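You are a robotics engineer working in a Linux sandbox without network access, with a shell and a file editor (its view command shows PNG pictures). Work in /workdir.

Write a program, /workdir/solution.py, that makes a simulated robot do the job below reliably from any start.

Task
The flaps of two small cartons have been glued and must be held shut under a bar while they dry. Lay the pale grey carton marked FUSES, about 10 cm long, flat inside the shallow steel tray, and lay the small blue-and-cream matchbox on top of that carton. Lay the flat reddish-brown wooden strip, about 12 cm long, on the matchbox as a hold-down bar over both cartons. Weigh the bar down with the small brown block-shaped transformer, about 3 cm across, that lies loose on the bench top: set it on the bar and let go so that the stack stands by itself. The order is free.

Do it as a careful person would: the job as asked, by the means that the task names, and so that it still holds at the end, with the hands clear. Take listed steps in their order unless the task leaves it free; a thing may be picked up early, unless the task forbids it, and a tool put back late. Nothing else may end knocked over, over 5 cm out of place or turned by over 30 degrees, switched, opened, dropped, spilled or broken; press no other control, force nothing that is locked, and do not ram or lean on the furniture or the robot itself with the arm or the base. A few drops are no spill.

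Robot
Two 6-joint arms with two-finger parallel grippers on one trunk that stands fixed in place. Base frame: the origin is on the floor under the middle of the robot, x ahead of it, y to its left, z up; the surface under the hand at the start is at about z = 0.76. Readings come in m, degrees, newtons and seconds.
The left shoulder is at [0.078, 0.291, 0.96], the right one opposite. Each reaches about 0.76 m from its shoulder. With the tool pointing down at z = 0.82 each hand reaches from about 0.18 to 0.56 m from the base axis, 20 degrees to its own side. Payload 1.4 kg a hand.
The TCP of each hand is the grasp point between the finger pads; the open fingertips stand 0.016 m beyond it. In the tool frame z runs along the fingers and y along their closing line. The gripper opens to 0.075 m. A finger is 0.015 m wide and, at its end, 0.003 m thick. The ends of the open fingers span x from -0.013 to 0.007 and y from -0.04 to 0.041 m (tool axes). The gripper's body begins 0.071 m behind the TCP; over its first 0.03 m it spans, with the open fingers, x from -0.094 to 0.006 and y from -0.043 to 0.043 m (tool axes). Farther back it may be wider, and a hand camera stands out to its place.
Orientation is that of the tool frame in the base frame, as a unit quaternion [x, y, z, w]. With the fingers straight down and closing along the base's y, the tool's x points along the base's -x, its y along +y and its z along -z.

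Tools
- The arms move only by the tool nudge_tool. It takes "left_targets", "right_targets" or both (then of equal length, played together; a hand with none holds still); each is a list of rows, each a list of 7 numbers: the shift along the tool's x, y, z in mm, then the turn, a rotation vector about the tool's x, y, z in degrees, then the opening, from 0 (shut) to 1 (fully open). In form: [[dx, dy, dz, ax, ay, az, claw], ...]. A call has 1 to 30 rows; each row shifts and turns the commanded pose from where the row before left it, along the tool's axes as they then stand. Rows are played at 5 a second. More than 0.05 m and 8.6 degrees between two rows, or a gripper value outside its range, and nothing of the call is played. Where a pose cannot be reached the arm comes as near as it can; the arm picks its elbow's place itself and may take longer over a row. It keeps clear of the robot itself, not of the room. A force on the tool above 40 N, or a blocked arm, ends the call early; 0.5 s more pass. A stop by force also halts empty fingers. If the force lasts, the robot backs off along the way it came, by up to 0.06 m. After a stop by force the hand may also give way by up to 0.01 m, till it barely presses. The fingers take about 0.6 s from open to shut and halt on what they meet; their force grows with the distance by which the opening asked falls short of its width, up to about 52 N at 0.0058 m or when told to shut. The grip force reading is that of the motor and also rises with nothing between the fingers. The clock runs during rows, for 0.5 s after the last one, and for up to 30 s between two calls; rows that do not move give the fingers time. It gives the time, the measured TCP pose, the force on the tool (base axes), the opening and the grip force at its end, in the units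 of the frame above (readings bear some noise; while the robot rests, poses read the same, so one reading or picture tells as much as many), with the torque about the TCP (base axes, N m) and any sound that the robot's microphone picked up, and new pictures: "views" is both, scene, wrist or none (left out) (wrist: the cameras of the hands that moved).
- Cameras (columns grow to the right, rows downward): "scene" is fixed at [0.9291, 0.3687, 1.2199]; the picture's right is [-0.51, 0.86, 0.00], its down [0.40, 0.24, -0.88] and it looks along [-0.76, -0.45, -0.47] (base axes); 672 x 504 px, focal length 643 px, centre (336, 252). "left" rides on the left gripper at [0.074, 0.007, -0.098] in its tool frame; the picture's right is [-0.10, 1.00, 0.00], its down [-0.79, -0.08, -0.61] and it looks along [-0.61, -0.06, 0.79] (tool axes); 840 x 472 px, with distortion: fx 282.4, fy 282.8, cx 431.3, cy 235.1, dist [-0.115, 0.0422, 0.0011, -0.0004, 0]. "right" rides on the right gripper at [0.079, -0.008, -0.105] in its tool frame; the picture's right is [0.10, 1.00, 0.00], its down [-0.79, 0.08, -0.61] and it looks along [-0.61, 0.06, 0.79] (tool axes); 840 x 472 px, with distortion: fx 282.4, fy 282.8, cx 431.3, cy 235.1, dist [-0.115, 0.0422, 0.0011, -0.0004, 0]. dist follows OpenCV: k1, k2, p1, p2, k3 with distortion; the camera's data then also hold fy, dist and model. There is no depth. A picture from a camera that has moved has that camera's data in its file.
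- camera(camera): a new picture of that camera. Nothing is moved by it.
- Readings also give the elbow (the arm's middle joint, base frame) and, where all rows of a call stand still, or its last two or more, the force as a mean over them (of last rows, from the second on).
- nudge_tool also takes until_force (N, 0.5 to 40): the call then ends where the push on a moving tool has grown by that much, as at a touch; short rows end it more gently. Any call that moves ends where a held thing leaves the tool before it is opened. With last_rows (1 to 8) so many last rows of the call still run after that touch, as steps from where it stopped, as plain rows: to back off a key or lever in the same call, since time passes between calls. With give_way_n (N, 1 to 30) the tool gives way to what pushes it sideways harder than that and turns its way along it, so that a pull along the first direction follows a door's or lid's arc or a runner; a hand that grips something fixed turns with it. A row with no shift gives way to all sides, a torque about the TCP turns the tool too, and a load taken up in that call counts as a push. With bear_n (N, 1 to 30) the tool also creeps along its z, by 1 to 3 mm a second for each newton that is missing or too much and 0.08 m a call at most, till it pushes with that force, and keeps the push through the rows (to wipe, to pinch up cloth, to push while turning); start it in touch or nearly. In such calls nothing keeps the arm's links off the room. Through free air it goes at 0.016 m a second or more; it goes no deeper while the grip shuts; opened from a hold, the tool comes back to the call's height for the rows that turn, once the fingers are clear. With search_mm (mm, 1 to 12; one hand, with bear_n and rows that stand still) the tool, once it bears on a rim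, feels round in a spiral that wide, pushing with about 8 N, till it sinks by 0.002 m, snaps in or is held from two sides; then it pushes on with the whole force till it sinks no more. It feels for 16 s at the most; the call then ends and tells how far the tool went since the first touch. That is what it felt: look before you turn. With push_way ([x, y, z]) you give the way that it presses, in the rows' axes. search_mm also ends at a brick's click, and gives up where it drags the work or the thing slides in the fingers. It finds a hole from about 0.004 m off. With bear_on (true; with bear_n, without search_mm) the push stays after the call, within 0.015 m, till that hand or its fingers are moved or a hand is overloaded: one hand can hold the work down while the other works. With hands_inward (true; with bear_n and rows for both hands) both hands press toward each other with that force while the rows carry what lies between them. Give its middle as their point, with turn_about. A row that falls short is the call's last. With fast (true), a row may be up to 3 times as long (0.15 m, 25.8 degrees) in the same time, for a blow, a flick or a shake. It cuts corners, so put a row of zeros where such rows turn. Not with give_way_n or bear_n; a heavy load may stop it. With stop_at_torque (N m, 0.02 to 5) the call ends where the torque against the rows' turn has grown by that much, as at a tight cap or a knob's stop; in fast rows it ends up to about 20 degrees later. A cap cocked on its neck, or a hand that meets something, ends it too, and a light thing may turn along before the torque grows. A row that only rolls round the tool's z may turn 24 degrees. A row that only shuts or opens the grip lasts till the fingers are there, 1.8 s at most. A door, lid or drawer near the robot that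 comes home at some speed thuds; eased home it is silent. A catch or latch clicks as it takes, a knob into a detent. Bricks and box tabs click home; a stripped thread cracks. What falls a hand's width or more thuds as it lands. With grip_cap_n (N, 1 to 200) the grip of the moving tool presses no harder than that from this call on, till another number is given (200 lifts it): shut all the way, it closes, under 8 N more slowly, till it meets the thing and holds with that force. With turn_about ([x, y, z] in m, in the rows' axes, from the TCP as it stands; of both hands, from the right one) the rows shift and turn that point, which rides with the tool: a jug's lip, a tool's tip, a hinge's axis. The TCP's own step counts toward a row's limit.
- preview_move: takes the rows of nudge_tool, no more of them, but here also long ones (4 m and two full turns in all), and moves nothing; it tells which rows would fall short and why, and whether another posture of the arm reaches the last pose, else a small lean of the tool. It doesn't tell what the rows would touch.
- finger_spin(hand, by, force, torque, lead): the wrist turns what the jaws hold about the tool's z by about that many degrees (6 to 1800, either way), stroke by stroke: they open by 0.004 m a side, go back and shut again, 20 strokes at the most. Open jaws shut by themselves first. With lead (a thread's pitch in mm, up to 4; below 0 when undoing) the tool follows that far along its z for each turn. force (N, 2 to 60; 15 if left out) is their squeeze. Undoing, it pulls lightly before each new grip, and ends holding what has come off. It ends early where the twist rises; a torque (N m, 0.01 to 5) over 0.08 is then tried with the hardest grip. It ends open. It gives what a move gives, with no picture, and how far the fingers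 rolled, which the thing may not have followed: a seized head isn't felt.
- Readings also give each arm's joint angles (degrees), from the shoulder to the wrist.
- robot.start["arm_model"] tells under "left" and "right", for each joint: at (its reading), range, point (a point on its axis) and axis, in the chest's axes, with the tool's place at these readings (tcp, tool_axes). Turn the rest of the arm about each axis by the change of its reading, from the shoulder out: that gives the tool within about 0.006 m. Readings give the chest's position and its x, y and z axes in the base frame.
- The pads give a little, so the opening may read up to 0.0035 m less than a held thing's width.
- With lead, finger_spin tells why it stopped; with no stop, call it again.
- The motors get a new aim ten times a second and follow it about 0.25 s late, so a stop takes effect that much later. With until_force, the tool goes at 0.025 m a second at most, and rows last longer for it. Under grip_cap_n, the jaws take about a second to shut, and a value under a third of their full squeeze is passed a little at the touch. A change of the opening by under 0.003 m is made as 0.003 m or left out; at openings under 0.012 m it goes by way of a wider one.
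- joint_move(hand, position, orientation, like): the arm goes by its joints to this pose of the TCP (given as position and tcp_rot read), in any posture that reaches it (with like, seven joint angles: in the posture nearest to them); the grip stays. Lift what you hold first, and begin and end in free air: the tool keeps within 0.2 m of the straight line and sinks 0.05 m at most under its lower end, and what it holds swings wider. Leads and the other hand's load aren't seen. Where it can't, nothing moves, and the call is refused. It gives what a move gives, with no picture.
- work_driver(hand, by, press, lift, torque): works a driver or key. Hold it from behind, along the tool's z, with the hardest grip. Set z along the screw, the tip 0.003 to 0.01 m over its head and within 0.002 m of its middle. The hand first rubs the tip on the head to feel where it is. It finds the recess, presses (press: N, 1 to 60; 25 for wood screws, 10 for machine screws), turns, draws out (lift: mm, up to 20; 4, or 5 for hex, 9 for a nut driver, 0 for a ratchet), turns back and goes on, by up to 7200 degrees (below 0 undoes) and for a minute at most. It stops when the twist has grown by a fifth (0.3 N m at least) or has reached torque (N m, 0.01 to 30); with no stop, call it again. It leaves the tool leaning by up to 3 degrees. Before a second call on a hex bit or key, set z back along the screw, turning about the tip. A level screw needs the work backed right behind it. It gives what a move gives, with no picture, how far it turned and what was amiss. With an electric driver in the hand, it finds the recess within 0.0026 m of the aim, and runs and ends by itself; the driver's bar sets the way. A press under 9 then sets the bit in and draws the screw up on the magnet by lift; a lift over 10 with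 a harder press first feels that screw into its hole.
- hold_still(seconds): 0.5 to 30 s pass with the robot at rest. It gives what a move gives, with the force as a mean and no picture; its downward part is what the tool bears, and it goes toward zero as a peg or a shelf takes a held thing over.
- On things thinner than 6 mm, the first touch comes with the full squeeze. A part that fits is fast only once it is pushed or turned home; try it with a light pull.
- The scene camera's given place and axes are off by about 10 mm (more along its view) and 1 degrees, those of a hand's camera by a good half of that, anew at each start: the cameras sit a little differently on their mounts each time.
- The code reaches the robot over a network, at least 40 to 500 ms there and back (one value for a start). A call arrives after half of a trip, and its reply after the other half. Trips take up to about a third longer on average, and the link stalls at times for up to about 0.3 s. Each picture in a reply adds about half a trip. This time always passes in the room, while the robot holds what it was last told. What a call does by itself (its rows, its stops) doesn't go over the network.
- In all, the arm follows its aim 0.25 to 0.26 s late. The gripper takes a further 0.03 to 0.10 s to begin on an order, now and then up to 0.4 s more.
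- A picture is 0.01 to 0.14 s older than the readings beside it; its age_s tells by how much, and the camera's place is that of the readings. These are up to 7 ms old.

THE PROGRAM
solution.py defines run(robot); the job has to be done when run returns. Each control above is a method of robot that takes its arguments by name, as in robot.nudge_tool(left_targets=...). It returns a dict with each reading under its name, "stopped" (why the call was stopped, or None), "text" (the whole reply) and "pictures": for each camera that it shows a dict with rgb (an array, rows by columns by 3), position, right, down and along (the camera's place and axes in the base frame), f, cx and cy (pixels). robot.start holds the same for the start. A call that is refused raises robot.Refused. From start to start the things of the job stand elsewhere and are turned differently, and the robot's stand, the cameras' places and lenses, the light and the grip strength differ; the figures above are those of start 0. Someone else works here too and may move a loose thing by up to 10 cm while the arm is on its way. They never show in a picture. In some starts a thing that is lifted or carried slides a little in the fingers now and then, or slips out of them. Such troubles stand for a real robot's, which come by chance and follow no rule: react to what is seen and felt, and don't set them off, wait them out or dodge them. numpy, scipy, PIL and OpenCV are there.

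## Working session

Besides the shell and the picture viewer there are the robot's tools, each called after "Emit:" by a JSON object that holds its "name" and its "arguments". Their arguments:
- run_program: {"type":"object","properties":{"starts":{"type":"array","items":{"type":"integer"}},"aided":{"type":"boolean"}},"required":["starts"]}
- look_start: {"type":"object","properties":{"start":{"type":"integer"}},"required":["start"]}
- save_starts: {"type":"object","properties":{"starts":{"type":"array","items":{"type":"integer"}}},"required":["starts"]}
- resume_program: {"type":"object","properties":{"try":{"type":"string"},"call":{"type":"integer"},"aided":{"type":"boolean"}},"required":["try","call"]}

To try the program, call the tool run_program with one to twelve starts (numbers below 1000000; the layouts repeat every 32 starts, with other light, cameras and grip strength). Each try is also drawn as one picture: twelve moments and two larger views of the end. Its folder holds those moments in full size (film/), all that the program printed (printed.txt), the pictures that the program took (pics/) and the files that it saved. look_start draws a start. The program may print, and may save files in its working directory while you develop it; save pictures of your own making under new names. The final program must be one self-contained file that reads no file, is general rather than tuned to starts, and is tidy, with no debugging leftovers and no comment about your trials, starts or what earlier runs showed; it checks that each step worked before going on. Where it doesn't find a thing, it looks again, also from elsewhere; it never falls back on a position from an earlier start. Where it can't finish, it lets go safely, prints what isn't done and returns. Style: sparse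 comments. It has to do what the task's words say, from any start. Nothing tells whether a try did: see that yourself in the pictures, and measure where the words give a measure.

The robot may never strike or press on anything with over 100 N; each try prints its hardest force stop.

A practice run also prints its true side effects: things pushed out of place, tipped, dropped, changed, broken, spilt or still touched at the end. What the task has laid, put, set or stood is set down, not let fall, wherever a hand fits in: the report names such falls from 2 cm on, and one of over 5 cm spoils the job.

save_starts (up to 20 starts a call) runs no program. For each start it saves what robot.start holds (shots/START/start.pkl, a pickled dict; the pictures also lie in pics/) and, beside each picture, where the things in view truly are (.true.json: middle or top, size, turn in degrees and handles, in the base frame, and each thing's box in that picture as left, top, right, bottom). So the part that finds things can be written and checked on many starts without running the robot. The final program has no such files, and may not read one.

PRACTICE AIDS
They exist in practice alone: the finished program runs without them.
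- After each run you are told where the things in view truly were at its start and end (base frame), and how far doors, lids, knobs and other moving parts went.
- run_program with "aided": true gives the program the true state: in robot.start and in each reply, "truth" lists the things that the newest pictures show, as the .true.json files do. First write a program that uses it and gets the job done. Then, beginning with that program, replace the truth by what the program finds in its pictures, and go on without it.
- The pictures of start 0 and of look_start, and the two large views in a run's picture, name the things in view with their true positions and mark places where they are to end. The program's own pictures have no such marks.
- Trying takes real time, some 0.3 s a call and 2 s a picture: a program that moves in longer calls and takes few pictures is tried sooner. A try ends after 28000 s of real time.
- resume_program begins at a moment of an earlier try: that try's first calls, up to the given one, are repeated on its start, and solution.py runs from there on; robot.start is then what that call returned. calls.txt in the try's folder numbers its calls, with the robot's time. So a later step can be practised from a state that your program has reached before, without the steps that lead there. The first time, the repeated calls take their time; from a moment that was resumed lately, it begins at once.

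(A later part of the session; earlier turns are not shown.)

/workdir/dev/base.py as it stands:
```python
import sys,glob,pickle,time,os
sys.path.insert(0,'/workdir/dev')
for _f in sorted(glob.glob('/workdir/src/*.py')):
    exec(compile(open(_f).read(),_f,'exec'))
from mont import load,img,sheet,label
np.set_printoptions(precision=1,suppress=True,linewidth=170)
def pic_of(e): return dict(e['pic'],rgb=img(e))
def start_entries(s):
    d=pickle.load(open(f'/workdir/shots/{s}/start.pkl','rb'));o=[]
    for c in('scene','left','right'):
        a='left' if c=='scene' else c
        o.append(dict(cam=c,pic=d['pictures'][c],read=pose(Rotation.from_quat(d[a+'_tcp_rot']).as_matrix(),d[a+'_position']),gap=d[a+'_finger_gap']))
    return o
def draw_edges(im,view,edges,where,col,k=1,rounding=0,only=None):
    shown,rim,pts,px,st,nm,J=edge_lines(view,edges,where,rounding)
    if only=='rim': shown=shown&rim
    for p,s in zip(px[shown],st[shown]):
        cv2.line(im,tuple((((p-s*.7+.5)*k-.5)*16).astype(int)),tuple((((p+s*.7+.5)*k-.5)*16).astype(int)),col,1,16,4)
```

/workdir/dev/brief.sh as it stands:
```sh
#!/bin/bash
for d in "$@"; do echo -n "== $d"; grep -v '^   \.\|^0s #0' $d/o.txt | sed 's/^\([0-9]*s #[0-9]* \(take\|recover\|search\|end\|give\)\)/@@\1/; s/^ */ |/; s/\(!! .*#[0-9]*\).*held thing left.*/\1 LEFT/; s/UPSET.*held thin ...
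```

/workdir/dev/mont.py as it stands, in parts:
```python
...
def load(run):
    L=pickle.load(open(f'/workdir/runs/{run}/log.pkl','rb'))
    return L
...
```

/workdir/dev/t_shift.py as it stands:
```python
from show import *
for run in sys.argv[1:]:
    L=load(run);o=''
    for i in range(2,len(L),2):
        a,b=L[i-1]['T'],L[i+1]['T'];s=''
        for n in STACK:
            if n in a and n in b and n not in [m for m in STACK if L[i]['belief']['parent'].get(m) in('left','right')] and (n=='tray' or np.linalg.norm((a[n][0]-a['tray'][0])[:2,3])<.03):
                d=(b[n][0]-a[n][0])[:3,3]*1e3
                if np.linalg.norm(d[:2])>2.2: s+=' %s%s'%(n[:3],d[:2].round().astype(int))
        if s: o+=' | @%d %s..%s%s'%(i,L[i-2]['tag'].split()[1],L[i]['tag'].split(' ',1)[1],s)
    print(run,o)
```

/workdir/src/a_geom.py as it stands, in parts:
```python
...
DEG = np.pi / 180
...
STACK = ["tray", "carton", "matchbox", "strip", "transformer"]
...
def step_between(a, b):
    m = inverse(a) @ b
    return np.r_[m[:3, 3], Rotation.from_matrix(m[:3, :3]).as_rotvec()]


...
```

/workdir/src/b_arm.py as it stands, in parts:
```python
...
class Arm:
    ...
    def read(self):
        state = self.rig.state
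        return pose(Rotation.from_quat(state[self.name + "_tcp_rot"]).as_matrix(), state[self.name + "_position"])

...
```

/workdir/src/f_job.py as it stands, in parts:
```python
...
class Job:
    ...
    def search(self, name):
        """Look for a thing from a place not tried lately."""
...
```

View /workdir/runs/020_start77/film.png

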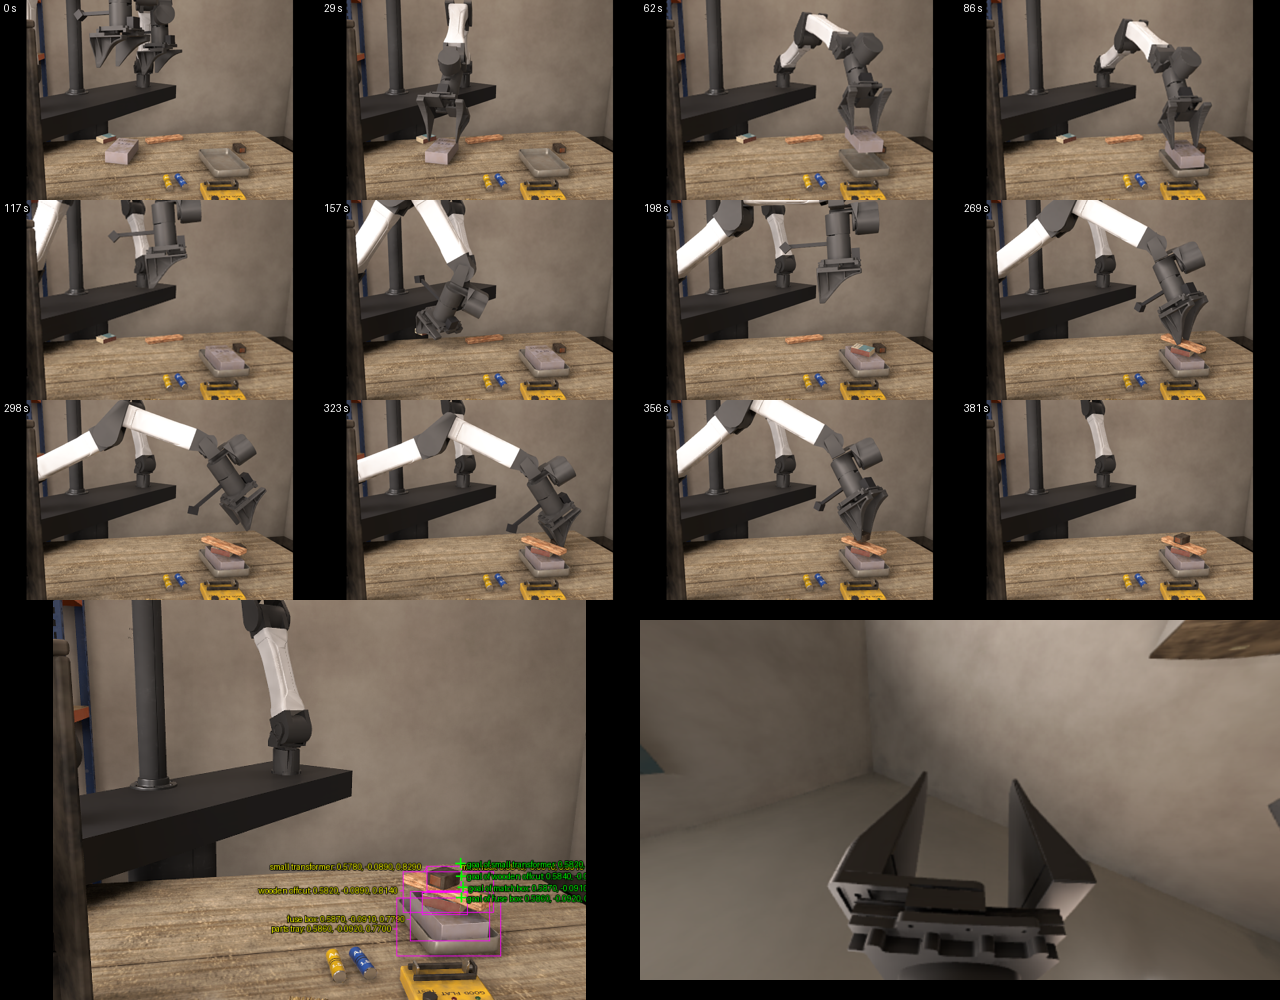

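Emit:
{"name": "run_program", "arguments": {"starts": [80,81,82,83,96,97,98,99,100,101,102,103], "aided": true}}

```text
start 80: the program ran to its end; ended at 362 s after 212 calls; force stops 0; side effects: none; picture: runs/021_start80/film.png
truly, at the start (base frame, m): fuse box middle [0.324, -0.208, 0.775], turned -11.0 degrees; parts tray middle [0.529, -0.088, 0.77], turned -18.0 degrees; matchbox middle [0.298, 0.02, 0.767], turned 142.0 degrees; wooden offcut middle [0.397, 0.068, 0.766], turned 58.0 degrees; small transformer middle [0.559, 0.064, 0.769], turned 45.0 degrees; AA battery middle [0.486, -0.221, 0.767], turned 130.0 degrees; AA battery middle [0.507, -0.2, 0.767], turned 138.0 degrees; dusting brush middle [0.535, -0.371, 0.766], turned 115.0 degrees; sprung battery contact middle [0.614, -0.178, 0.785], slid to -0.0 (shut 0.0, open 0.004); black test button middle [0.601, -0.244, 0.78], slid to -0.0 (shut 0.0, open 0.001); battery checker middle [0.608, -0.212, 0.775], turned -143.0 degrees; anode lead middle [0.458, -0.557, 0.897]
truly, at the end (base frame, m): fuse box middle [0.531, -0.085, 0.779], turned 73.0 degrees; parts tray middle [0.529, -0.086, 0.77], turned -17.0 degrees; matchbox middle [0.529, -0.085, 0.801], turned 73.0 degrees; wooden offcut middle [0.527, -0.086, 0.814], turned -17.0 degrees; small transformer middle [0.527, -0.085, 0.829], turned 72.0 degrees
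truly, parts that move: sprung battery contact slides from 0 (shut) to 4 (open) mm: -0 at the start, -0 to -0 on the way, -0 at the end; black test button slides from 0 (shut) to 1 (open) mm: -0 at the start, -0 to -0 on the way, -0 at the end; tester switch turns from -10 (shut) to 10 (open) degrees: -10 at the start, -10 to -10 on the way, -10 at the end
Done: the carton, matchbox, strip and transformer stand stacked in the tray.

start 81: the program ran to its end; ended at 391 s after 230 calls; force stops 0; side effects: none; picture: runs/021_start81/film.png
truly, at the start (base frame, m): fuse box middle [0.226, -0.155, 0.775], turned -66.0 degrees; parts tray middle [0.42, -0.025, 0.77], turned -128.0 degrees; matchbox middle [0.267, -0.037, 0.767], turned 74.0 degrees; wooden offcut middle [0.385, 0.119, 0.766], turned -168.0 degrees; small transformer middle [0.559, 0.134, 0.769], turned 45.0 degrees; AA battery middle [0.486, -0.15, 0.767], turned 130.0 degrees; AA battery middle [0.507, -0.129, 0.767], turned 138.0 degrees; dusting brush middle [0.535, -0.3, 0.766], turned 115.0 degrees; black test button middle [0.601, -0.173, 0.78], slid to -0.0 (shut 0.0, open 0.001); sprung battery contact middle [0.614, -0.107, 0.785], slid to -0.0 (shut 0.0, open 0.004); battery checker middle [0.608, -0.141, 0.775], turned -143.0 degrees; anode lead middle [0.458, -0.486, 0.897]; solder reel middle [0.679, -0.296, 0.773], turned 5.0 degrees
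truly, at the end (base frame, m): fuse box middle [0.42, -0.025, 0.779], turned -38.0 degrees; parts tray middle [0.42, -0.026, 0.77], turned -128.0 degrees; matchbox middle [0.42, -0.026, 0.801], turned 142.0 degrees; wooden offcut middle [0.421, -0.025, 0.814], turned -128.0 degrees; small transformer middle [0.422, -0.023, 0.829], turned -112.0 degrees
truly, parts that move: black test button slides from 0 (shut) to 1 (open) mm: -0 at the start, -0 to -0 on the way, -0 at the end; sprung battery contact slides from 0 (shut) to 4 (open) mm: -0 at the start, -0 to -0 on the way, -0 at the end; tester switch turns from -10 (shut) to 10 (open) degrees: -10 at the start, -10 to -10 on the way, -10 at the end
Trying again: things have moved since the step was planned
Done: the carton, matchbox, strip and transformer stand stacked in the tray.

start 82: the program ran to its end; ended at 405 s after 218 calls; force stops 0; side effects: none; picture: runs/021_start82/film.png
truly, at the start (base frame, m): fuse box middle [0.293, -0.268, 0.775], turned 166.0 degrees; parts tray middle [0.499, -0.136, 0.77], turned 50.0 degrees; matchbox middle [0.344, -0.071, 0.767], turned 19.0 degrees; wooden offcut middle [0.518, 0.021, 0.766], turned -128.0 degrees; small transformer middle [0.629, 0.064, 0.769], turned 45.0 degrees; AA battery middle [0.557, -0.221, 0.767], turned 130.0 degrees; AA battery middle [0.577, -0.2, 0.767], turned 138.0 degrees; dusting brush middle [0.606, -0.37, 0.766], turned 115.0 degrees; anode lead middle [0.529, -0.557, 0.897]; black test button middle [0.672, -0.244, 0.78], slid to -0.0 (shut 0.0, open 0.001); battery checker middle [0.679, -0.212, 0.775], turned -143.0 degrees; sprung battery contact middle [0.684, -0.178, 0.785], slid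 to -0.0 (shut 0.0, open 0.004); opened television middle [0.494, -0.647, 0.926], turned 78.0 degrees; yoke harness middle [0.517, -0.612, 0.867]
truly, at the end (base frame, m): fuse box middle [0.499, -0.136, 0.779], turned -40.0 degrees; parts tray middle [0.498, -0.136, 0.77], turned 50.0 degrees; matchbox middle [0.5, -0.136, 0.801], turned -40.0 degrees; wooden offcut middle [0.5, -0.136, 0.814], turned -130.0 degrees; small transformer middle [0.5, -0.136, 0.829], turned 50.0 degrees
truly, parts that move: black test button slides from 0 (shut) to 1 (open) mm: -0 at the start, -0 to -0 on the way, -0 at the end; sprung battery contact slides from 0 (shut) to 4 (open) mm: -0 at the start, -0 to -0 on the way, -0 at the end; tester switch turns from -10 (shut) to 10 (open) degrees: -10 at the start, -10 to -10 on the way, -10 at the end
Done: the carton, matchbox, strip and transformer stand stacked in the tray.

start 83: the program ran to its end; ended at 393 s after 234 calls; force stops 0; side effects: none; picture: runs/021_start83/film.png
truly, at the start (base frame, m): fuse box middle [0.467, -0.193, 0.775], turned -94.0 degrees; parts tray middle [0.583, -0.028, 0.77], turned 60.0 degrees; matchbox middle [0.419, -0.083, 0.767], turned 166.0 degrees; wooden offcut middle [0.535, 0.118, 0.766], turned 10.0 degrees; small transformer middle [0.665, 0.099, 0.769], turned 45.0 degrees; AA battery middle [0.592, -0.186, 0.767], turned 130.0 degrees; AA battery middle [0.613, -0.164, 0.767], turned 138.0 degrees; dusting brush middle [0.641, -0.335, 0.766], turned 115.0 degrees; sprung battery contact middle [0.72, -0.143, 0.785], slid to -0.0 (shut 0.0, open 0.004); battery checker middle [0.714, -0.177, 0.775], turned -143.0 degrees; anode lead middle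 [0.564, -0.522, 0.897]; opened television middle [0.529, -0.611, 0.926], turned 78.0 degrees
truly, at the end (base frame, m): fuse box middle [0.584, -0.026, 0.779], turned -30.0 degrees; parts tray middle [0.583, -0.028, 0.77], turned 60.0 degrees; matchbox middle [0.582, -0.026, 0.801], turned 150.0 degrees; wooden offcut middle [0.579, -0.032, 0.814], turned 59.0 degrees; small transformer middle [0.579, -0.031, 0.829], turned 60.0 degrees
truly, parts that move: sprung battery contact slides from 0 (shut) to 4 (open) mm: -0 at the start, -0 to -0 on the way, -0 at the end; black test button slides from 0 (shut) to 1 (open) mm: -0 at the start, -0 to -0 on the way, -0 at the end; tester switch turns from -10 (shut) to 10 (open) degrees: -10 at the start, -10 to -10 on the way, -10 at the end
Trying again: things have moved since the step was planned
Done: the carton, matchbox, strip and transformer stand stacked in the tray.

start 96: the program ran to its end; ended at 436 s after 253 calls; force stops 0; side effects: none; picture: runs/021_start96/film.png
truly, at the start (base frame, m): fuse box middle [0.325, -0.151, 0.775], turned 130.0 degrees; parts tray middle [0.483, 0.008, 0.77], turned -135.0 degrees; matchbox middle [0.221, -0.064, 0.767], turned 42.0 degrees; wooden offcut middle [0.446, 0.15, 0.766], turned -88.0 degrees; small transformer middle [0.559, 0.134, 0.769], turned 45.0 degrees; AA battery middle [0.486, -0.15, 0.767], turned 130.0 degrees; AA battery middle [0.507, -0.129, 0.767], turned 138.0 degrees; dusting brush middle [0.535, -0.3, 0.766], turned 115.0 degrees; black test button middle [0.601, -0.173, 0.78], slid to -0.0 (shut 0.0, open 0.001); sprung battery contact middle [0.614, -0.107, 0.785], slid to -0.0 (shut 0.0, open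 0.004); battery checker middle [0.608, -0.142, 0.775], turned -143.0 degrees; anode lead middle [0.458, -0.486, 0.897]; solder reel middle [0.679, -0.296, 0.773], turned 5.0 degrees; yoke harness middle [0.446, -0.541, 0.867]; opened television middle [0.423, -0.576, 0.926], turned 78.0 degrees; brass wool tip cleaner middle [0.746, -0.23, 0.773], turned 45.0 degrees
truly, at the end (base frame, m): fuse box middle [0.483, 0.008, 0.779], turned 134.0 degrees; parts tray middle [0.483, 0.008, 0.77], turned -135.0 degrees; matchbox middle [0.484, 0.009, 0.801], turned 150.0 degrees; wooden offcut middle [0.484, 0.009, 0.814], turned 44.0 degrees; small transformer middle [0.485, 0.009, 0.829], turned 44.0 degrees
truly, parts that move: black test button slides from 0 (shut) to 1 (open) mm: -0 at the start, -0 to -0 on the way, -0 at the end; sprung battery contact slides from 0 (shut) to 4 (open) mm: -0 at the start, -0 to -0 on the way, -0 at the end; tester switch turns from -10 (shut) to 10 (open) degrees: -10 at the start, -10 to -10 on the way, -10 at the end
Trying again: the left arm stopped: stopped in row 6 (left hand): the held thing left the tool; the commanded pose is now the measured one
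Done: the carton, matchbox, strip and transformer stand stacked in the tray.

start 97: the program ran to its end; ended at 415 s after 251 calls; force stops 0; side effects: none; picture: runs/021_start97/film.png
truly, at the start (base frame, m): fuse box middle [0.417, -0.192, 0.775], turned 145.0 degrees; parts tray middle [0.572, -0.053, 0.77], turned -29.0 degrees; matchbox middle [0.313, -0.069, 0.767], turned -166.0 degrees; wooden offcut middle [0.397, -0.005, 0.766], turned 47.0 degrees; small transformer middle [0.629, 0.064, 0.769], turned 45.0 degrees; AA battery middle [0.556, -0.221, 0.767], turned 130.0 degrees; AA battery middle [0.577, -0.2, 0.767], turned 138.0 degrees; dusting brush middle [0.606, -0.371, 0.766], turned 115.0 degrees; black test button middle [0.671, -0.244, 0.78], slid to -0.0 (shut 0.0, open 0.001); battery checker middle [0.679, -0.212, 0.775], turned -143.0 degrees; sprung battery contact middle [0.684, -0.178, 0.785], slid to -0.0 (shut 0.0, open 0.004); anode lead middle [0.528, -0.557, 0.897]; opened television middle [0.493, -0.647, 0.926], turned 78.0 degrees; yoke harness middle [0.517, -0.612, 0.867]
truly, at the end (base frame, m): fuse box middle [0.576, -0.044, 0.779], turned 60.0 degrees; parts tray middle [0.572, -0.053, 0.77], turned -29.0 degrees; matchbox middle [0.575, -0.042, 0.801], turned -120.0 degrees; wooden offcut middle [0.575, -0.038, 0.814], turned -30.0 degrees; small transformer middle [0.575, -0.041, 0.829], turned 60.0 degrees
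truly, parts that move: black test button slides from 0 (shut) to 1 (open) mm: -0 at the start, -0 to -0 on the way, -0 at the end; sprung battery contact slides from 0 (shut) to 4 (open) mm: -0 at the start, -0 to -0 on the way, -0 at the end; tester switch turns from -10 (shut) to 10 (open) degrees: -10 at the start, -10 to -10 on the way, -10 at the end
Trying again: things have moved since the step was planned
Not done: there is no place to set the transformer down. Not stacked: transformer.

start 98: the program ran to its end; ended at 343 s after 210 calls; force stops 0; side effects: none; picture: runs/021_start98/film.png
truly, at the start (base frame, m): fuse box middle [0.287, -0.076, 0.775], turned 49.0 degrees; parts tray middle [0.425, 0.064, 0.77], turned 26.0 degrees; matchbox middle [0.361, -0.036, 0.767], turned -147.0 degrees; wooden offcut middle [0.534, 0.187, 0.766], turned -42.0 degrees; small transformer middle [0.594, 0.099, 0.769], turned 45.0 degrees; AA battery middle [0.521, -0.186, 0.767], turned 130.0 degrees; AA battery middle [0.542, -0.164, 0.767], turned 138.0 degrees; dusting brush middle [0.57, -0.335, 0.766], turned 115.0 degrees; battery checker middle [0.643, -0.177, 0.775], turned -143.0 degrees
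truly, at the end (base frame, m): fuse box middle [0.427, 0.064, 0.779], turned 116.0 degrees; parts tray middle [0.425, 0.064, 0.77], turned 26.0 degrees; matchbox middle [0.427, 0.066, 0.801], turned -64.0 degrees; wooden offcut middle [0.427, 0.066, 0.814], turned 25.0 degrees; small transformer middle [0.427, 0.067, 0.829], turned 115.0 degrees
truly, parts that move: sprung battery contact slides from 0 (shut) to 4 (open) mm: -0 at the start, -0 to -0 on the way, -0 at the end; black test button slides from 0 (shut) to 1 (open) mm: -0 at the start, -0 to -0 on the way, -0 at the end
Trying again: things have moved since the step was planned
Done: the carton, matchbox, strip and transformer stand stacked in the tray.

start 99: the program ran to its end; ended at 438 s after 209 calls; force stops 0; side effects: none; picture: runs/021_start99/film.png
truly, at the start (base frame, m): fuse box middle [0.275, -0.211, 0.775], turned -102.0 degrees; parts tray middle [0.444, -0.017, 0.77], turned 99.0 degrees; matchbox middle [0.317, 0.031, 0.767], turned -143.0 degrees; wooden offcut middle [0.451, 0.164, 0.766], turned -44.0 degrees; small transformer middle [0.559, 0.134, 0.769], turned 45.0 degrees; AA battery middle [0.486, -0.15, 0.767], turned 130.0 degrees; AA battery middle [0.507, -0.129, 0.767], turned 138.0 degrees; dusting brush middle [0.535, -0.3, 0.766], turned 115.0 degrees; battery checker middle [0.608, -0.142, 0.775], turned -143.0 degrees
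truly, at the end (base frame, m): fuse box middle [0.448, -0.016, 0.779], turned -171.0 degrees; parts tray middle [0.445, -0.017, 0.77], turned 99.0 degrees; matchbox middle [0.445, -0.019, 0.801], turned -171.0 degrees; wooden offcut middle [0.447, -0.018, 0.814], turned -81.0 degrees; small transformer middle [0.447, -0.017, 0.829], turned 9.0 degrees
truly, parts that move: sprung battery contact slides from 0 (shut) to 4 (open) mm: -0 at the start, -0 to -0 on the way, -0 at the end; tester switch turns from -10 (shut) to 10 (open) degrees: -10 at the start, -10 to -10 on the way, -10 at the end; black test button slides from 0 (shut) to 1 (open) mm: -0 at the start, -0 to -0 on the way, -0 at the end
Done: the carton, matchbox, strip and transformer stand stacked in the tray.

start 100: the program ran to its end; ended at 446 s after 255 calls; force stops 0; side effects: none; picture: runs/021_start100/film.png
truly, at the start (base frame, m): fuse box middle [0.283, -0.149, 0.775], turned 157.0 degrees; parts tray middle [0.522, -0.017, 0.77], turned 16.0 degrees; matchbox middle [0.249, -0.042, 0.767], turned 55.0 degrees; wooden offcut middle [0.399, 0.056, 0.766], turned -109.0 degrees; small transformer middle [0.594, 0.099, 0.769], turned 45.0 degrees; AA battery middle [0.521, -0.186, 0.767], turned 130.0 degrees; AA battery middle [0.542, -0.164, 0.767], turned 138.0 degrees; dusting brush middle [0.57, -0.335, 0.766], turned 115.0 degrees; black test button middle [0.636, -0.209, 0.78], slid to -0.0 (shut 0.0, open 0.001); sprung battery contact middle [0.649, -0.143, 0.785], slid to -0.0 (shut 0.0, open 0.004); battery checker middle [0.643, -0.177, 0.775], turned -143.0 degrees; anode lead middle [0.493, -0.522, 0.897]
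truly, at the end (base frame, m): fuse box middle [0.523, -0.018, 0.779], turned 106.0 degrees; parts tray middle [0.522, -0.018, 0.77], turned 16.0 degrees; matchbox middle [0.523, -0.018, 0.801], turned -74.0 degrees; wooden offcut middle [0.522, -0.019, 0.814], turned -164.0 degrees; small transformer middle [0.521, -0.019, 0.829], turned 76.0 degrees
truly, parts that move: black test button slides from 0 (shut) to 1 (open) mm: -0 at the start, -0 to -0 on the way, -0 at the end; sprung battery contact slides from 0 (shut) to 4 (open) mm: -0 at the start, -0 to -0 on the way, -0 at the end; tester switch turns from -10 (shut) to 10 (open) degrees: -10 at the start, -10 to -10 on the way, -10 at the end
Trying again: things have moved since the step was planned
Trying again: the right arm stopped: stopped in row 4 (right hand): the held thing left the tool; the commanded pose is now the measured one
Done: the carton, matchbox, strip and transformer stand stacked in the tray.

start 101: the program ran to its end; ended at 338 s after 206 calls; force stops 0; side effects: none; picture: runs/021_start101/film.png
truly, at the start (base frame, m): fuse box middle [0.258, -0.132, 0.775], turned 79.0 degrees; parts tray middle [0.398, -0.074, 0.77], turned 52.0 degrees; matchbox middle [0.278, -0.015, 0.767], turned 40.0 degrees; wooden offcut middle [0.46, 0.076, 0.766], turned -166.0 degrees; small transformer middle [0.559, 0.064, 0.769], turned 45.0 degrees; AA battery middle [0.486, -0.221, 0.767], turned 130.0 degrees; AA battery middle [0.507, -0.2, 0.767], turned 138.0 degrees; sprung battery contact middle [0.614, -0.178, 0.785], slid to -0.0 (shut 0.0, open 0.004); dusting brush middle [0.535, -0.371, 0.766], turned 115.0 degrees; battery checker middle [0.608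, -0.212, 0.775], turned -143.0 degrees
truly, at the end (base frame, m): fuse box middle [0.4, -0.074, 0.779], turned 142.0 degrees; parts tray middle [0.398, -0.074, 0.77], turned 52.0 degrees; matchbox middle [0.399, -0.074, 0.801], turned 142.0 degrees; wooden offcut middle [0.4, -0.073, 0.814], turned -127.0 degrees; small transformer middle [0.399, -0.07, 0.829], turned 52.0 degrees
truly, parts that move: sprung battery contact slides from 0 (shut) to 4 (open) mm: -0 at the start, -0 to -0 on the way, -0 at the end; black test button slides from 0 (shut) to 1 (open) mm: -0 at the start, -0 to -0 on the way, -0 at the end; tester switch turns from -10 (shut) to 10 (open) degrees: -10 at the start, -10 to -10 on the way, -10 at the end
Done: the carton, matchbox, strip and transformer stand stacked in the tray.

start 102: the program ran to its end; ended at 397 s after 223 calls; force stops 0; side effects: none; picture: runs/021_start102/film.png
truly, at the start (base frame, m): fuse box middle [0.281, -0.069, 0.775], turned 57.0 degrees; parts tray middle [0.489, 0.054, 0.77], turned -48.0 degrees; matchbox middle [0.39, -0.004, 0.767], turned 84.0 degrees; wooden offcut middle [0.487, 0.168, 0.766], turned -42.0 degrees; small transformer middle [0.594, 0.099, 0.769], turned 45.0 degrees; AA battery middle [0.521, -0.186, 0.767], turned 130.0 degrees; AA battery middle [0.542, -0.164, 0.767], turned 138.0 degrees; dusting brush middle [0.57, -0.335, 0.766], turned 115.0 degrees; sprung battery contact middle [0.649, -0.143, 0.785], slid to -0.0 (shut 0.0, open 0.004); battery checker middle [0.643, -0.177, 0.775], turned -143.0 degrees
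truly, at the end (base frame, m): fuse box middle [0.49, 0.054, 0.779], turned 42.0 degrees; parts tray middle [0.489, 0.054, 0.77], turned -48.0 degrees; matchbox middle [0.491, 0.056, 0.801], turned 42.0 degrees; wooden offcut middle [0.489, 0.058, 0.814], turned -48.0 degrees; small transformer middle [0.49, 0.059, 0.829], turned 41.0 degrees
truly, parts that move: sprung battery contact slides from 0 (shut) to 4 (open) mm: -0 at the start, -0 to -0 on the way, -0 at the end; black test button slides from 0 (shut) to 1 (open) mm: -0 at the start, -0 to -0 on the way, -0 at the end; tester switch turns from -10 (shut) to 10 (open) degrees: -10 at the start, -10 to -10 on the way, -10 at the end
Trying again: things have moved since the step was planned
Done: the carton, matchbox, strip and transformer stand stacked in the tray.

start 103: the program ran to its end; ended at 411 s after 214 calls; force stops 0; side effects: none; picture: runs/021_start103/film.png
truly, at the start (base frame, m): fuse box middle [0.388, -0.162, 0.775], turned -22.0 degrees; parts tray middle [0.464, -0.038, 0.77], turned 118.0 degrees; matchbox middle [0.345, 0.034, 0.767], turned 106.0 degrees; wooden offcut middle [0.497, 0.142, 0.766], turned -37.0 degrees; small transformer middle [0.594, 0.099, 0.769], turned 45.0 degrees; AA battery middle [0.521, -0.186, 0.767], turned 130.0 degrees; AA battery middle [0.542, -0.164, 0.767], turned 138.0 degrees; dusting brush middle [0.57, -0.335, 0.766], turned 115.0 degrees; sprung battery contact middle [0.649, -0.143, 0.785], slid to -0.0 (shut 0.0, open 0.004); battery checker middle [0.643, -0.177, 0.775], turned -143.0 degrees
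truly, at the end (base frame, m): fuse box middle [0.463, -0.038, 0.779], turned -151.0 degrees; parts tray middle [0.464, -0.038, 0.77], turned 119.0 degrees; matchbox middle [0.462, -0.036, 0.801], turned 28.0 degrees; wooden offcut middle [0.462, -0.036, 0.814], turned -61.0 degrees; small transformer middle [0.463, -0.035, 0.829], turned 27.0 degrees
truly, parts that move: sprung battery contact slides from 0 (shut) to 4 (open) mm: -0 at the start, -0 to -0 on the way, -0 at the end; black test button slides from 0 (shut) to 1 (open) mm: -0 at the start, -0 to -0 on the way, -0 at the end; tester switch turns from -10 (shut) to 10 (open) degrees: -10 at the start, -10 to -10 on the way, -10 at the end
Done: the carton, matchbox, strip and transformer stand stacked in the tray.
```

```bash
cd /workdir; dev/brief.sh runs/021_start97 | cut -c1-520; tail -32 runs/021_start97/o.txt | cut -c1-200; cd dev; python t_shift.py $(ls ../runs | grep ^021) | cut -c1-200
```

```text
== runs/021_start97
#5 take carton @2 |plan right lean -45 w 0.06 gap 0.075 cost 5.8
#10 take carton @4 |plan right lean -40 w 0.06 gap 0.075 cost 4.9 |low [0 0 0] |#31 put carton @12 |low [0 1 0] rel [0 1 9] true [0 2 9] |placed True rel [0 2 9] true [0 3 9] twist -0
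#60 take matchbox @22 |plan left lean -40 w 0.036 gap 0.058 cost 4.1 |low [1 0 -1] |#87 put matchbox @32 |low [-1 2 0] rel [-1 2 22] true [-2 2 22] |placed True rel [-1 2 22] true [-3 1 22] twist 0
#108 take strip @40 |plan left lean -40 w 0.03 gap 0.052 cost 4.2 |low [-1 0 -1] |#129 put strip @48 |low [0 2 2] rel [0 2 15] true [0 2 15] |placed True rel [-1 3 13] true [-1 3 13] twist 0
#154 take transformer @58 |plan left lean -45 w 0.026 gap 0.048 cost 5.3 |low [0 2 0] |#179 put transformer @68 |low [0 1 0] rel [-145 8 -44] true [-152 5 -45] |placed False rel [-151 9 -45] true [-152 6 -45] twist -32
#205 take transformer @78 |plan right lean -35 w 0.036 gap 0.058 cost 3.1 |low [-2 1 -1] |#227 put transformer @86 |UPSET #236 things have moved since the step was planned
#236 recover  @90 |#241 put transformer @92
#241 give_up  @92 |#241 put transformer @92
#251 end
   . 79 s  tray? 1.04/1.73/1.78 v0.3 carto+ 0.73/1.65 v0.4 strip+ 2.39/2.39 v0.9 match+ 2.22/2.61 v0.3 trans+ 1.89/1.90 v1.0
   . 78 r  tray+ 1.53/1.65 v0.4 carto+ 0.99/1.66 v0.3 strip+ 1.78/1.79 v0.5 trans+ 1.40/1.40 v1.0 match+ 1.44/2.25 v0.1
   . 81 s  tray+ 0.93/1.68 v0.4 carto+ 1.67/1.76 v0.4 strip+ 2.13/2.36 v1.0 trans+ 1.88/1.89 v1.0
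   . 80 r  tray? 1.18/1.23/1.35 v0.4 carto+ 1.50/1.63 v0.3 strip? 1.66 v0.2 trans? 1.15/1.18/1.17 v1.0
   .lined [-1 -1 -2] [ 0.3 -0.2  0.3] E [-1.8 -4.8 -1.4  0.9 -0.4 -0.3]
   .down 363s #219 True [-1 -1 0]
   . 83 s  tray+ 1.41/1.70 v0.4 carto+ 1.62/1.55 v0.4 strip+ 2.32/2.38 v1.0 trans+ 1.74/1.80 v0.9
   . 82 r  tray+ 1.44/1.38 v0.3 carto? 1.25 v0.2 trans? 0.91/0.97/0.95 v1.0
   low [-2 1 -1]
   . 84 r  trans+ 1.48/1.48 v0.8
   . 85 s  tray+ 1.48/1.68 v0.4 carto+ 1.65/1.53 v0.4 strip+ 2.38/2.38 v1.0 trans+ 1.91/1.93 v0.5
   . 84 r  tray+ 1.77/1.78 v0.3 carto+ 1.44/1.73 v0.3 strip+ 1.50/1.53 v0.3 match? 0.73/2.20/2.35 v0.5
   .  holds [1 0 13] lean -36.3 gap 0.0354
371s #227 put transformer @86
   . 86 r  trans+ 1.53/1.55 v0.8
   . 87 s  tray+ 1.67/1.72 v0.4 carto+ 1.75/1.74 v0.4 strip+ 2.32/2.33 v1.0 trans+ 1.63/1.54 v0.8
   . 86 r  tray? 1.07/1.06/0.69 v0.3 carto+ 1.53/1.52 v0.6 strip+ 1.76/1.77 v1.0 match+ 1.54/1.90 v0.6
   .  holds [1 0 13] lean -36.0 gap 0.0354
   . 88 r  trans+ 1.23/1.18/1.47 v0.8
   . 89 s  tray+ 1.71/1.74 v0.4 carto+ 1.71/1.72 v0.4 strip+ 2.23/2.23 v0.8 trans+ 1.39/1.62 v0.5
   . 88 r  tray+ 1.42/1.39 v0.5 carto+ 1.67/1.67 v0.5 strip+ 1.63/1.67 v0.6 match+ 2.17/2.21 v0.4
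   .  holds [8 1 18] lean 5.5 gap 0.0354
   UPSET 387s #236 things have moved since the step was planned
387s #236 recover  @90
   . 90 r  trans+ 1.26/0.86/0.19 v0.8
   . 91 s  tray+ 1.69/1.74 v0.4 carto+ 1.76/1.75 v0.4 strip+ 2.25/2.25 v0.9 match+ 2.63/2.64 v0.4 trans? 1.10/1.14/1.17 v0.8
   . 90 r  tray+ 1.36/1.52 v0.6 carto+ 1.71/1.72 v0.5 strip+ 1.68/1.69 v0.7 match+ 2.27/2.28 v0.3
393s #241 put transformer @92
393s #241 give_up  @92
393s #241 put transformer @92
   .down 407s #247 False [7 4 61]
415s #251 end
021_start100  | @74 #194..#201 survey  str[-2 -1]
021_start101 
021_start102 
021_start103 
021_start80 
021_start81 
021_start82 
021_start83  | @78 #202..#207 put transformer str[-3 -5]
021_start96 
021_start97  | @38 #101..#108 survey  car[4 7] mat[3 6]
021_start98 
021_start99 
```

```bash
cd /workdir/dev; export OMP_NUM_THREADS=1 OPENBLAS_NUM_THREADS=1; cat zoom.py | head -20; python zoom.py 021_start97 82,84,86,88,90,89 transformer; sed -n '/#154 take/,/#205 take/p' ../runs/021_start97/o.txt | grep -v '^   \. [0-9]' | cut -c1-200
```

```text
import sys;sys.path.insert(0,'/workdir/dev')
from show import *
L=load(sys.argv[1]);n=sys.argv[3];ims=[];k=5
for i in map(int,sys.argv[2].split(',')):
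    e=L[i];v=View(pic_of(e));cam=e['cam']+' camera';A=bel(e['after']);B=bel(e['belief']);c=v.project(A.at(n,cam)[:3,3]).astype(int)
    im=(255*(img(e)/255.)**.5).astype(np.uint8);im=cv2.resize(im,None,fx=k,fy=k,interpolation=cv2.INTER_CUBIC)
    for b,col in((B,(255,60,60)),(A,(0,255,0))): draw_edges(im,v,SH[n].fine,b.at(n,cam),col,k)
    ims.append(label(im[(c[1]-45)*k:(c[1]+45)*k,(c[0]-48)*k:(c[0]+48)*k].copy(),str(i)))
sheet(ims,4,'/workdir/out/a.png')
259s #154 take transformer @58
   plan left lean -45 w 0.026 gap 0.048 cost 5.3
   .lined [1 1 1] [-0.   0.1  0. ] E [ 1.8  2.7 -4.   0.4 -0.2 -1.5]
   .down 288s #171 True [0 0 0]
   low [0 2 0]
   .  holds [1 0 14] lean -45.2 gap 0.0253
296s #179 put transformer @68
   .  holds [1 0 13] lean -44.6 gap 0.0253
   .  holds [0 0 14] lean -44.4 gap 0.0253
   .  holds [0 0 14] lean -44.1 gap 0.0253
   .lined [1 2 0] [ 0.1 -0.4 -0.6] E [ 2.8  1.1 -4.3  0.9 -0.2 -1.8] rel [-145 5 -34] true [-152 5 -34]
   .down 323s #195 True [0 1 -1]
   .  holds [0 0 14] lean -43.7 gap 0.0253
   low [0 1 0] rel [-145 8 -44] true [-152 5 -45]
   .331s #201 survey  @76
   placed False rel [-151 9 -45] true [-152 6 -45] twist -32
335s #205 take transformer @78
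```

View /workdir/out/a.png

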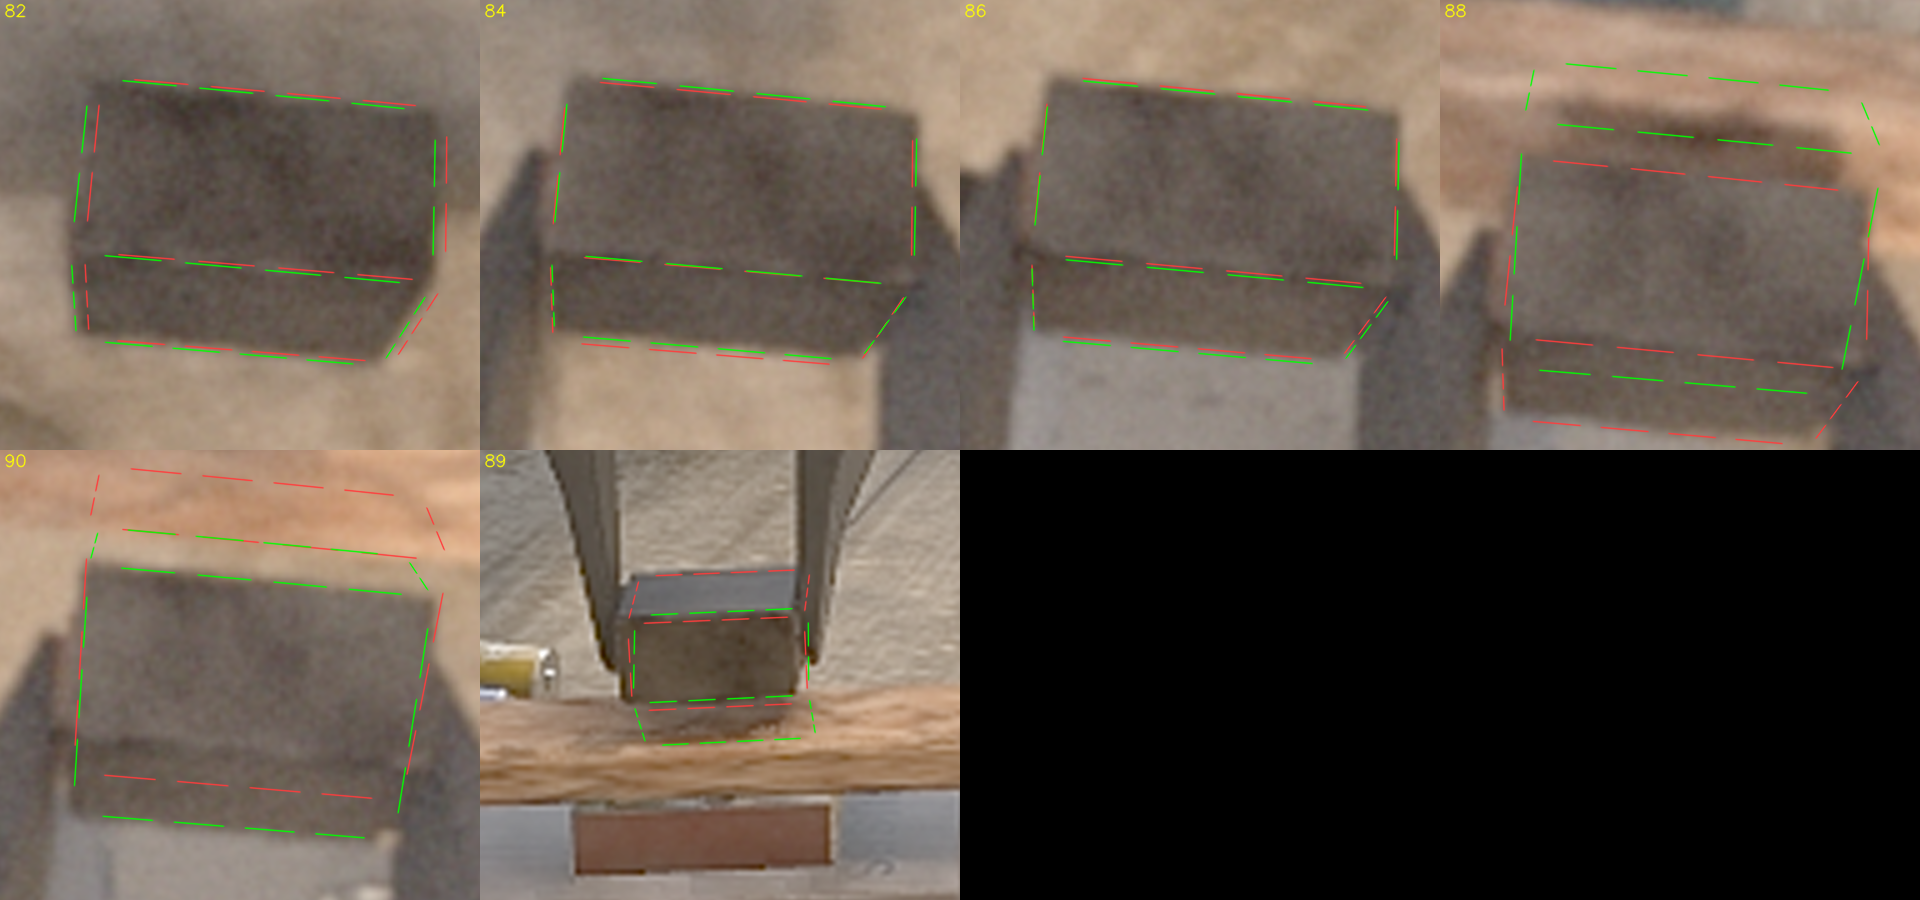

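```bash
cd /workdir/dev; export OMP_NUM_THREADS=1 OPENBLAS_NUM_THREADS=1; cat > t_jumps.py <<'EOF'
from show import *
import re
for r in sorted(glob.glob('/workdir/runs/01[6-9]_*')+glob.glob('/workdir/runs/0[2-9]*')):
    if len(sys.argv)>1 and r[14:17]<sys.argv[1]: continue
    L=load(r[14:]);txt=open(r+'/o.txt').read()
    for i in range(0,len(L),2):
        e,s=L[i:i+2]
        if 'after' not in e: continue
        for n in STACK:
            h=e['belief']['parent'].get(n)
            if h in('left','right') and e['after']['parent'].get(n)==h:
                a,b=e['belief']['mean'][n],e['after']['mean'][n];t=(b-a)[:3,3]*1e3;rot=np.linalg.norm(step_between(a,b)[3:])/DEG
                if np.linalg.norm(t)>3 or rot>5:
                    m=[re.search(r'\. %d \w .*?(%s\S \S+)'%(j,n[:5]),txt) for j in(i,i+1)]
                    print(r[14:],i,n[:5],t.round(),'%.0f deg'%rot,*[x and x.group(1)[5:] for x in m],'tilt',e['T'][n][1])
EOF
python t_jumps.py; cat t_plan.py
```

```text
016_start0 14 carto [ 1. -0.  3.] 1 deg + 2.84/2.90 + 2.17/2.17 tilt 0
016_start10 14 carto [ 4. -0.  5.] 0 deg + 1.93/2.28 + 2.03/2.04 tilt 4
016_start10 68 strip [2. 0. 3.] 1 deg + 2.08/2.29 + 1.91/1.90 tilt 2
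016_start12 48 strip [-3. -0. -3.] 1 deg + 3.29/3.30 + 2.09/2.09 tilt 2
016_start15 50 strip [ 2. -0.  3.] 1 deg + 3.19/3.24 + 2.05/2.05 tilt 3
017_start32 32 match [-2. -0.  4.] 1 deg + 3.07/3.29 ? 0.59 tilt 2
017_start32 108 trans [ 7. -0. 14.] 3 deg + 2.23/2.54 + 1.75/1.75 tilt 1
017_start35 36 match [ 1. -0.  3.] 1 deg + 3.59/3.66 + 2.15/2.21 tilt 2
017_start36 12 carto [4. 0. 9.] 1 deg + 1.77/2.41 + 2.19/2.19 tilt 4
017_start37 72 trans [ 3. -0.  0.] 14 deg + 2.20/2.44 + 1.57/1.59 tilt 4
017_start37 76 trans [-2.  0. -1.] 11 deg + 1.79/2.25 + 1.91/1.92 tilt 11
018_start18 12 carto [ 1. -0.  9.] 1 deg + 2.13/3.03 + 2.18/2.18 tilt 3
018_start38 12 carto [ 1. -0. 11.] 2 deg + 3.19/3.23 + 2.22/2.22 tilt 1
018_start39 14 carto [-1.  0. -3.] 1 deg + 3.14/3.13 + 2.16/2.16 tilt 1
018_start40 16 carto [ 5. -0.  5.] 2 deg + 1.75/2.53 + 2.14/2.14 tilt 3
018_start42 120 strip [-4.  0. -4.] 1 deg + 3.22/3.22 + 2.19/2.20 tilt 1
018_start43 74 trans [ 4. -0.  4.] 1 deg + 2.36/2.43 + 1.84/1.85 tilt 3
018_start45 74 trans [ 2. -0. -6.] 6 deg + 1.35/1.54 None tilt 2
018_start45 82 trans [ 6. -0.  2.] 6 deg + 1.17/1.63 + 1.37/1.40 tilt 4
018_start45 84 trans [-5.  0. -2.] 1 deg + 1.81/1.84 + 1.48/1.54 tilt 2
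019_start66 10 carto [-2. -0. -2.] 1 deg + 2.97/2.96 + 2.19/2.19 tilt 1
019_start68 14 carto [ 1. -0.  3.] 0 deg + 2.70/2.71 + 2.26/2.27 tilt 4
019_start68 34 match [ 2. -0.  2.] 1 deg + 2.80/2.94 + 1.40/1.39 tilt 9
020_start73 34 match [ 2. -0. -2.] 1 deg + 3.25/3.45 + 1.85/1.86 tilt 1
020_start74 78 trans [3. 0. 2.] 2 deg + 2.80/2.89 + 1.57/1.57 tilt 1
020_start75 12 carto [ 3. -0.  4.] 1 deg + 2.63/2.68 + 2.26/2.27 tilt 0
020_start77 12 carto [ 9. -0.  9.] 0 deg + 0.88/1.97 + 2.06/2.06 tilt 3
020_start78 32 match [2. 0. 2.] 2 deg + 3.31/3.55 + 2.16/2.16 tilt 2
021_start81 20 carto [0. 0. 3.] 1 deg + 3.07/3.17 + 2.25/2.26 tilt 2
021_start81 54 strip [-1.  0.  5.] 1 deg + 3.17/3.39 + 2.30/2.30 tilt 3
021_start96 34 match [-0.  0.  3.] 2 deg + 2.98/3.15 + 2.16/2.25 tilt 6
021_start97 88 trans [7. 0. 5.] 41 deg + 1.23/1.18/1.47 + 1.39/1.62 tilt 1
021_start97 90 trans [-7.  0.  2.] 8 deg + 1.26/0.86/0.19 ? 1.10/1.14/1.17 tilt 2
021_start98 8 carto [-0. -0.  5.] 1 deg + 2.97/2.95 + 2.12/2.12 tilt 1
021_start98 10 carto [1. 0. 5.] 0 deg + 2.29/2.40 + 2.32/2.32 tilt 2
from truecam import *
class Fake:
    Refused=type('Refused',(Exception,),{})
    def __init__(s,k): s.start=pickle.load(open(f'/workdir/shots/{k}/start.pkl','rb'))
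def one(a):
    k,seed=a;rs=np.random.default_rng(seed*100+k)
    j=Job(Fake(k));W=j.world;T=entries(f'shot{k}')[0]['T'];W.bare[:]=0
    for n in STACK: W.belief.place(n,None,T[n][0],np.zeros((6,6)))
    mv=''
    if seed:
        for _ in range(50):
            n=STACK[rs.integers(5)];an=rs.uniform(0,6.28);d=rs.uniform(.04,.1)
            W.belief.mean[n]=pose(turn(2,heading(T[n][0])+rs.normal(0,.4)),T[n][0][:3,3]+[d*np.cos(an),d*np.sin(an),0])
            if not W.clashes(n) and W[n][0,3]>.24: mv=f'{n[:4]} {W[n][:2,3]*1e3}';break
            W.belief.mean[n]=T[n][0]
    o=f'{k:2d}';worst=0
    for name in STACK[1:]:
        bx=W.boxes(name);g=best_grasp(grasps(j.rig.arms,*W.lying(name),bx),name,j.seat(name),bx,twists(name))
        if g is None: o+=f' | {name[:4]} NONE';W.belief.mean[name]=j.seat(name);worst=99;continue
        an,c=set_down(g,name,j.seat(name),bx,twists(name));t=W.lying(name)[0]@inverse(g['holds'])
        o+=f" | {name[:4]} {g['arm'].name[0]} l{np.arcsin(t[2,0])/DEG:3.0f} w{g['width']*1e3:.0f} tw{wrap(an,np.pi)/DEG:3.0f} c{g['cost']:.1f}+{c:.1f}";worst=max(worst,c+g['cost'])
        W.belief.mean[name]=j.seat(name)@pose(turn(2,an))
    return worst,o+' '+mv
with mp.Pool(2) as P:
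    for w,o in P.map(one,[(k,0) for k in range(20)]): print(o)
    R=P.map(one,[(k,s) for k in range(20) for s in range(1,9)])
    print('moved',len(R),sum(w>50 for w,o in R),sum(w>14 for w,o in R))
    for w,o in R:
        if w>50: print(o)
```

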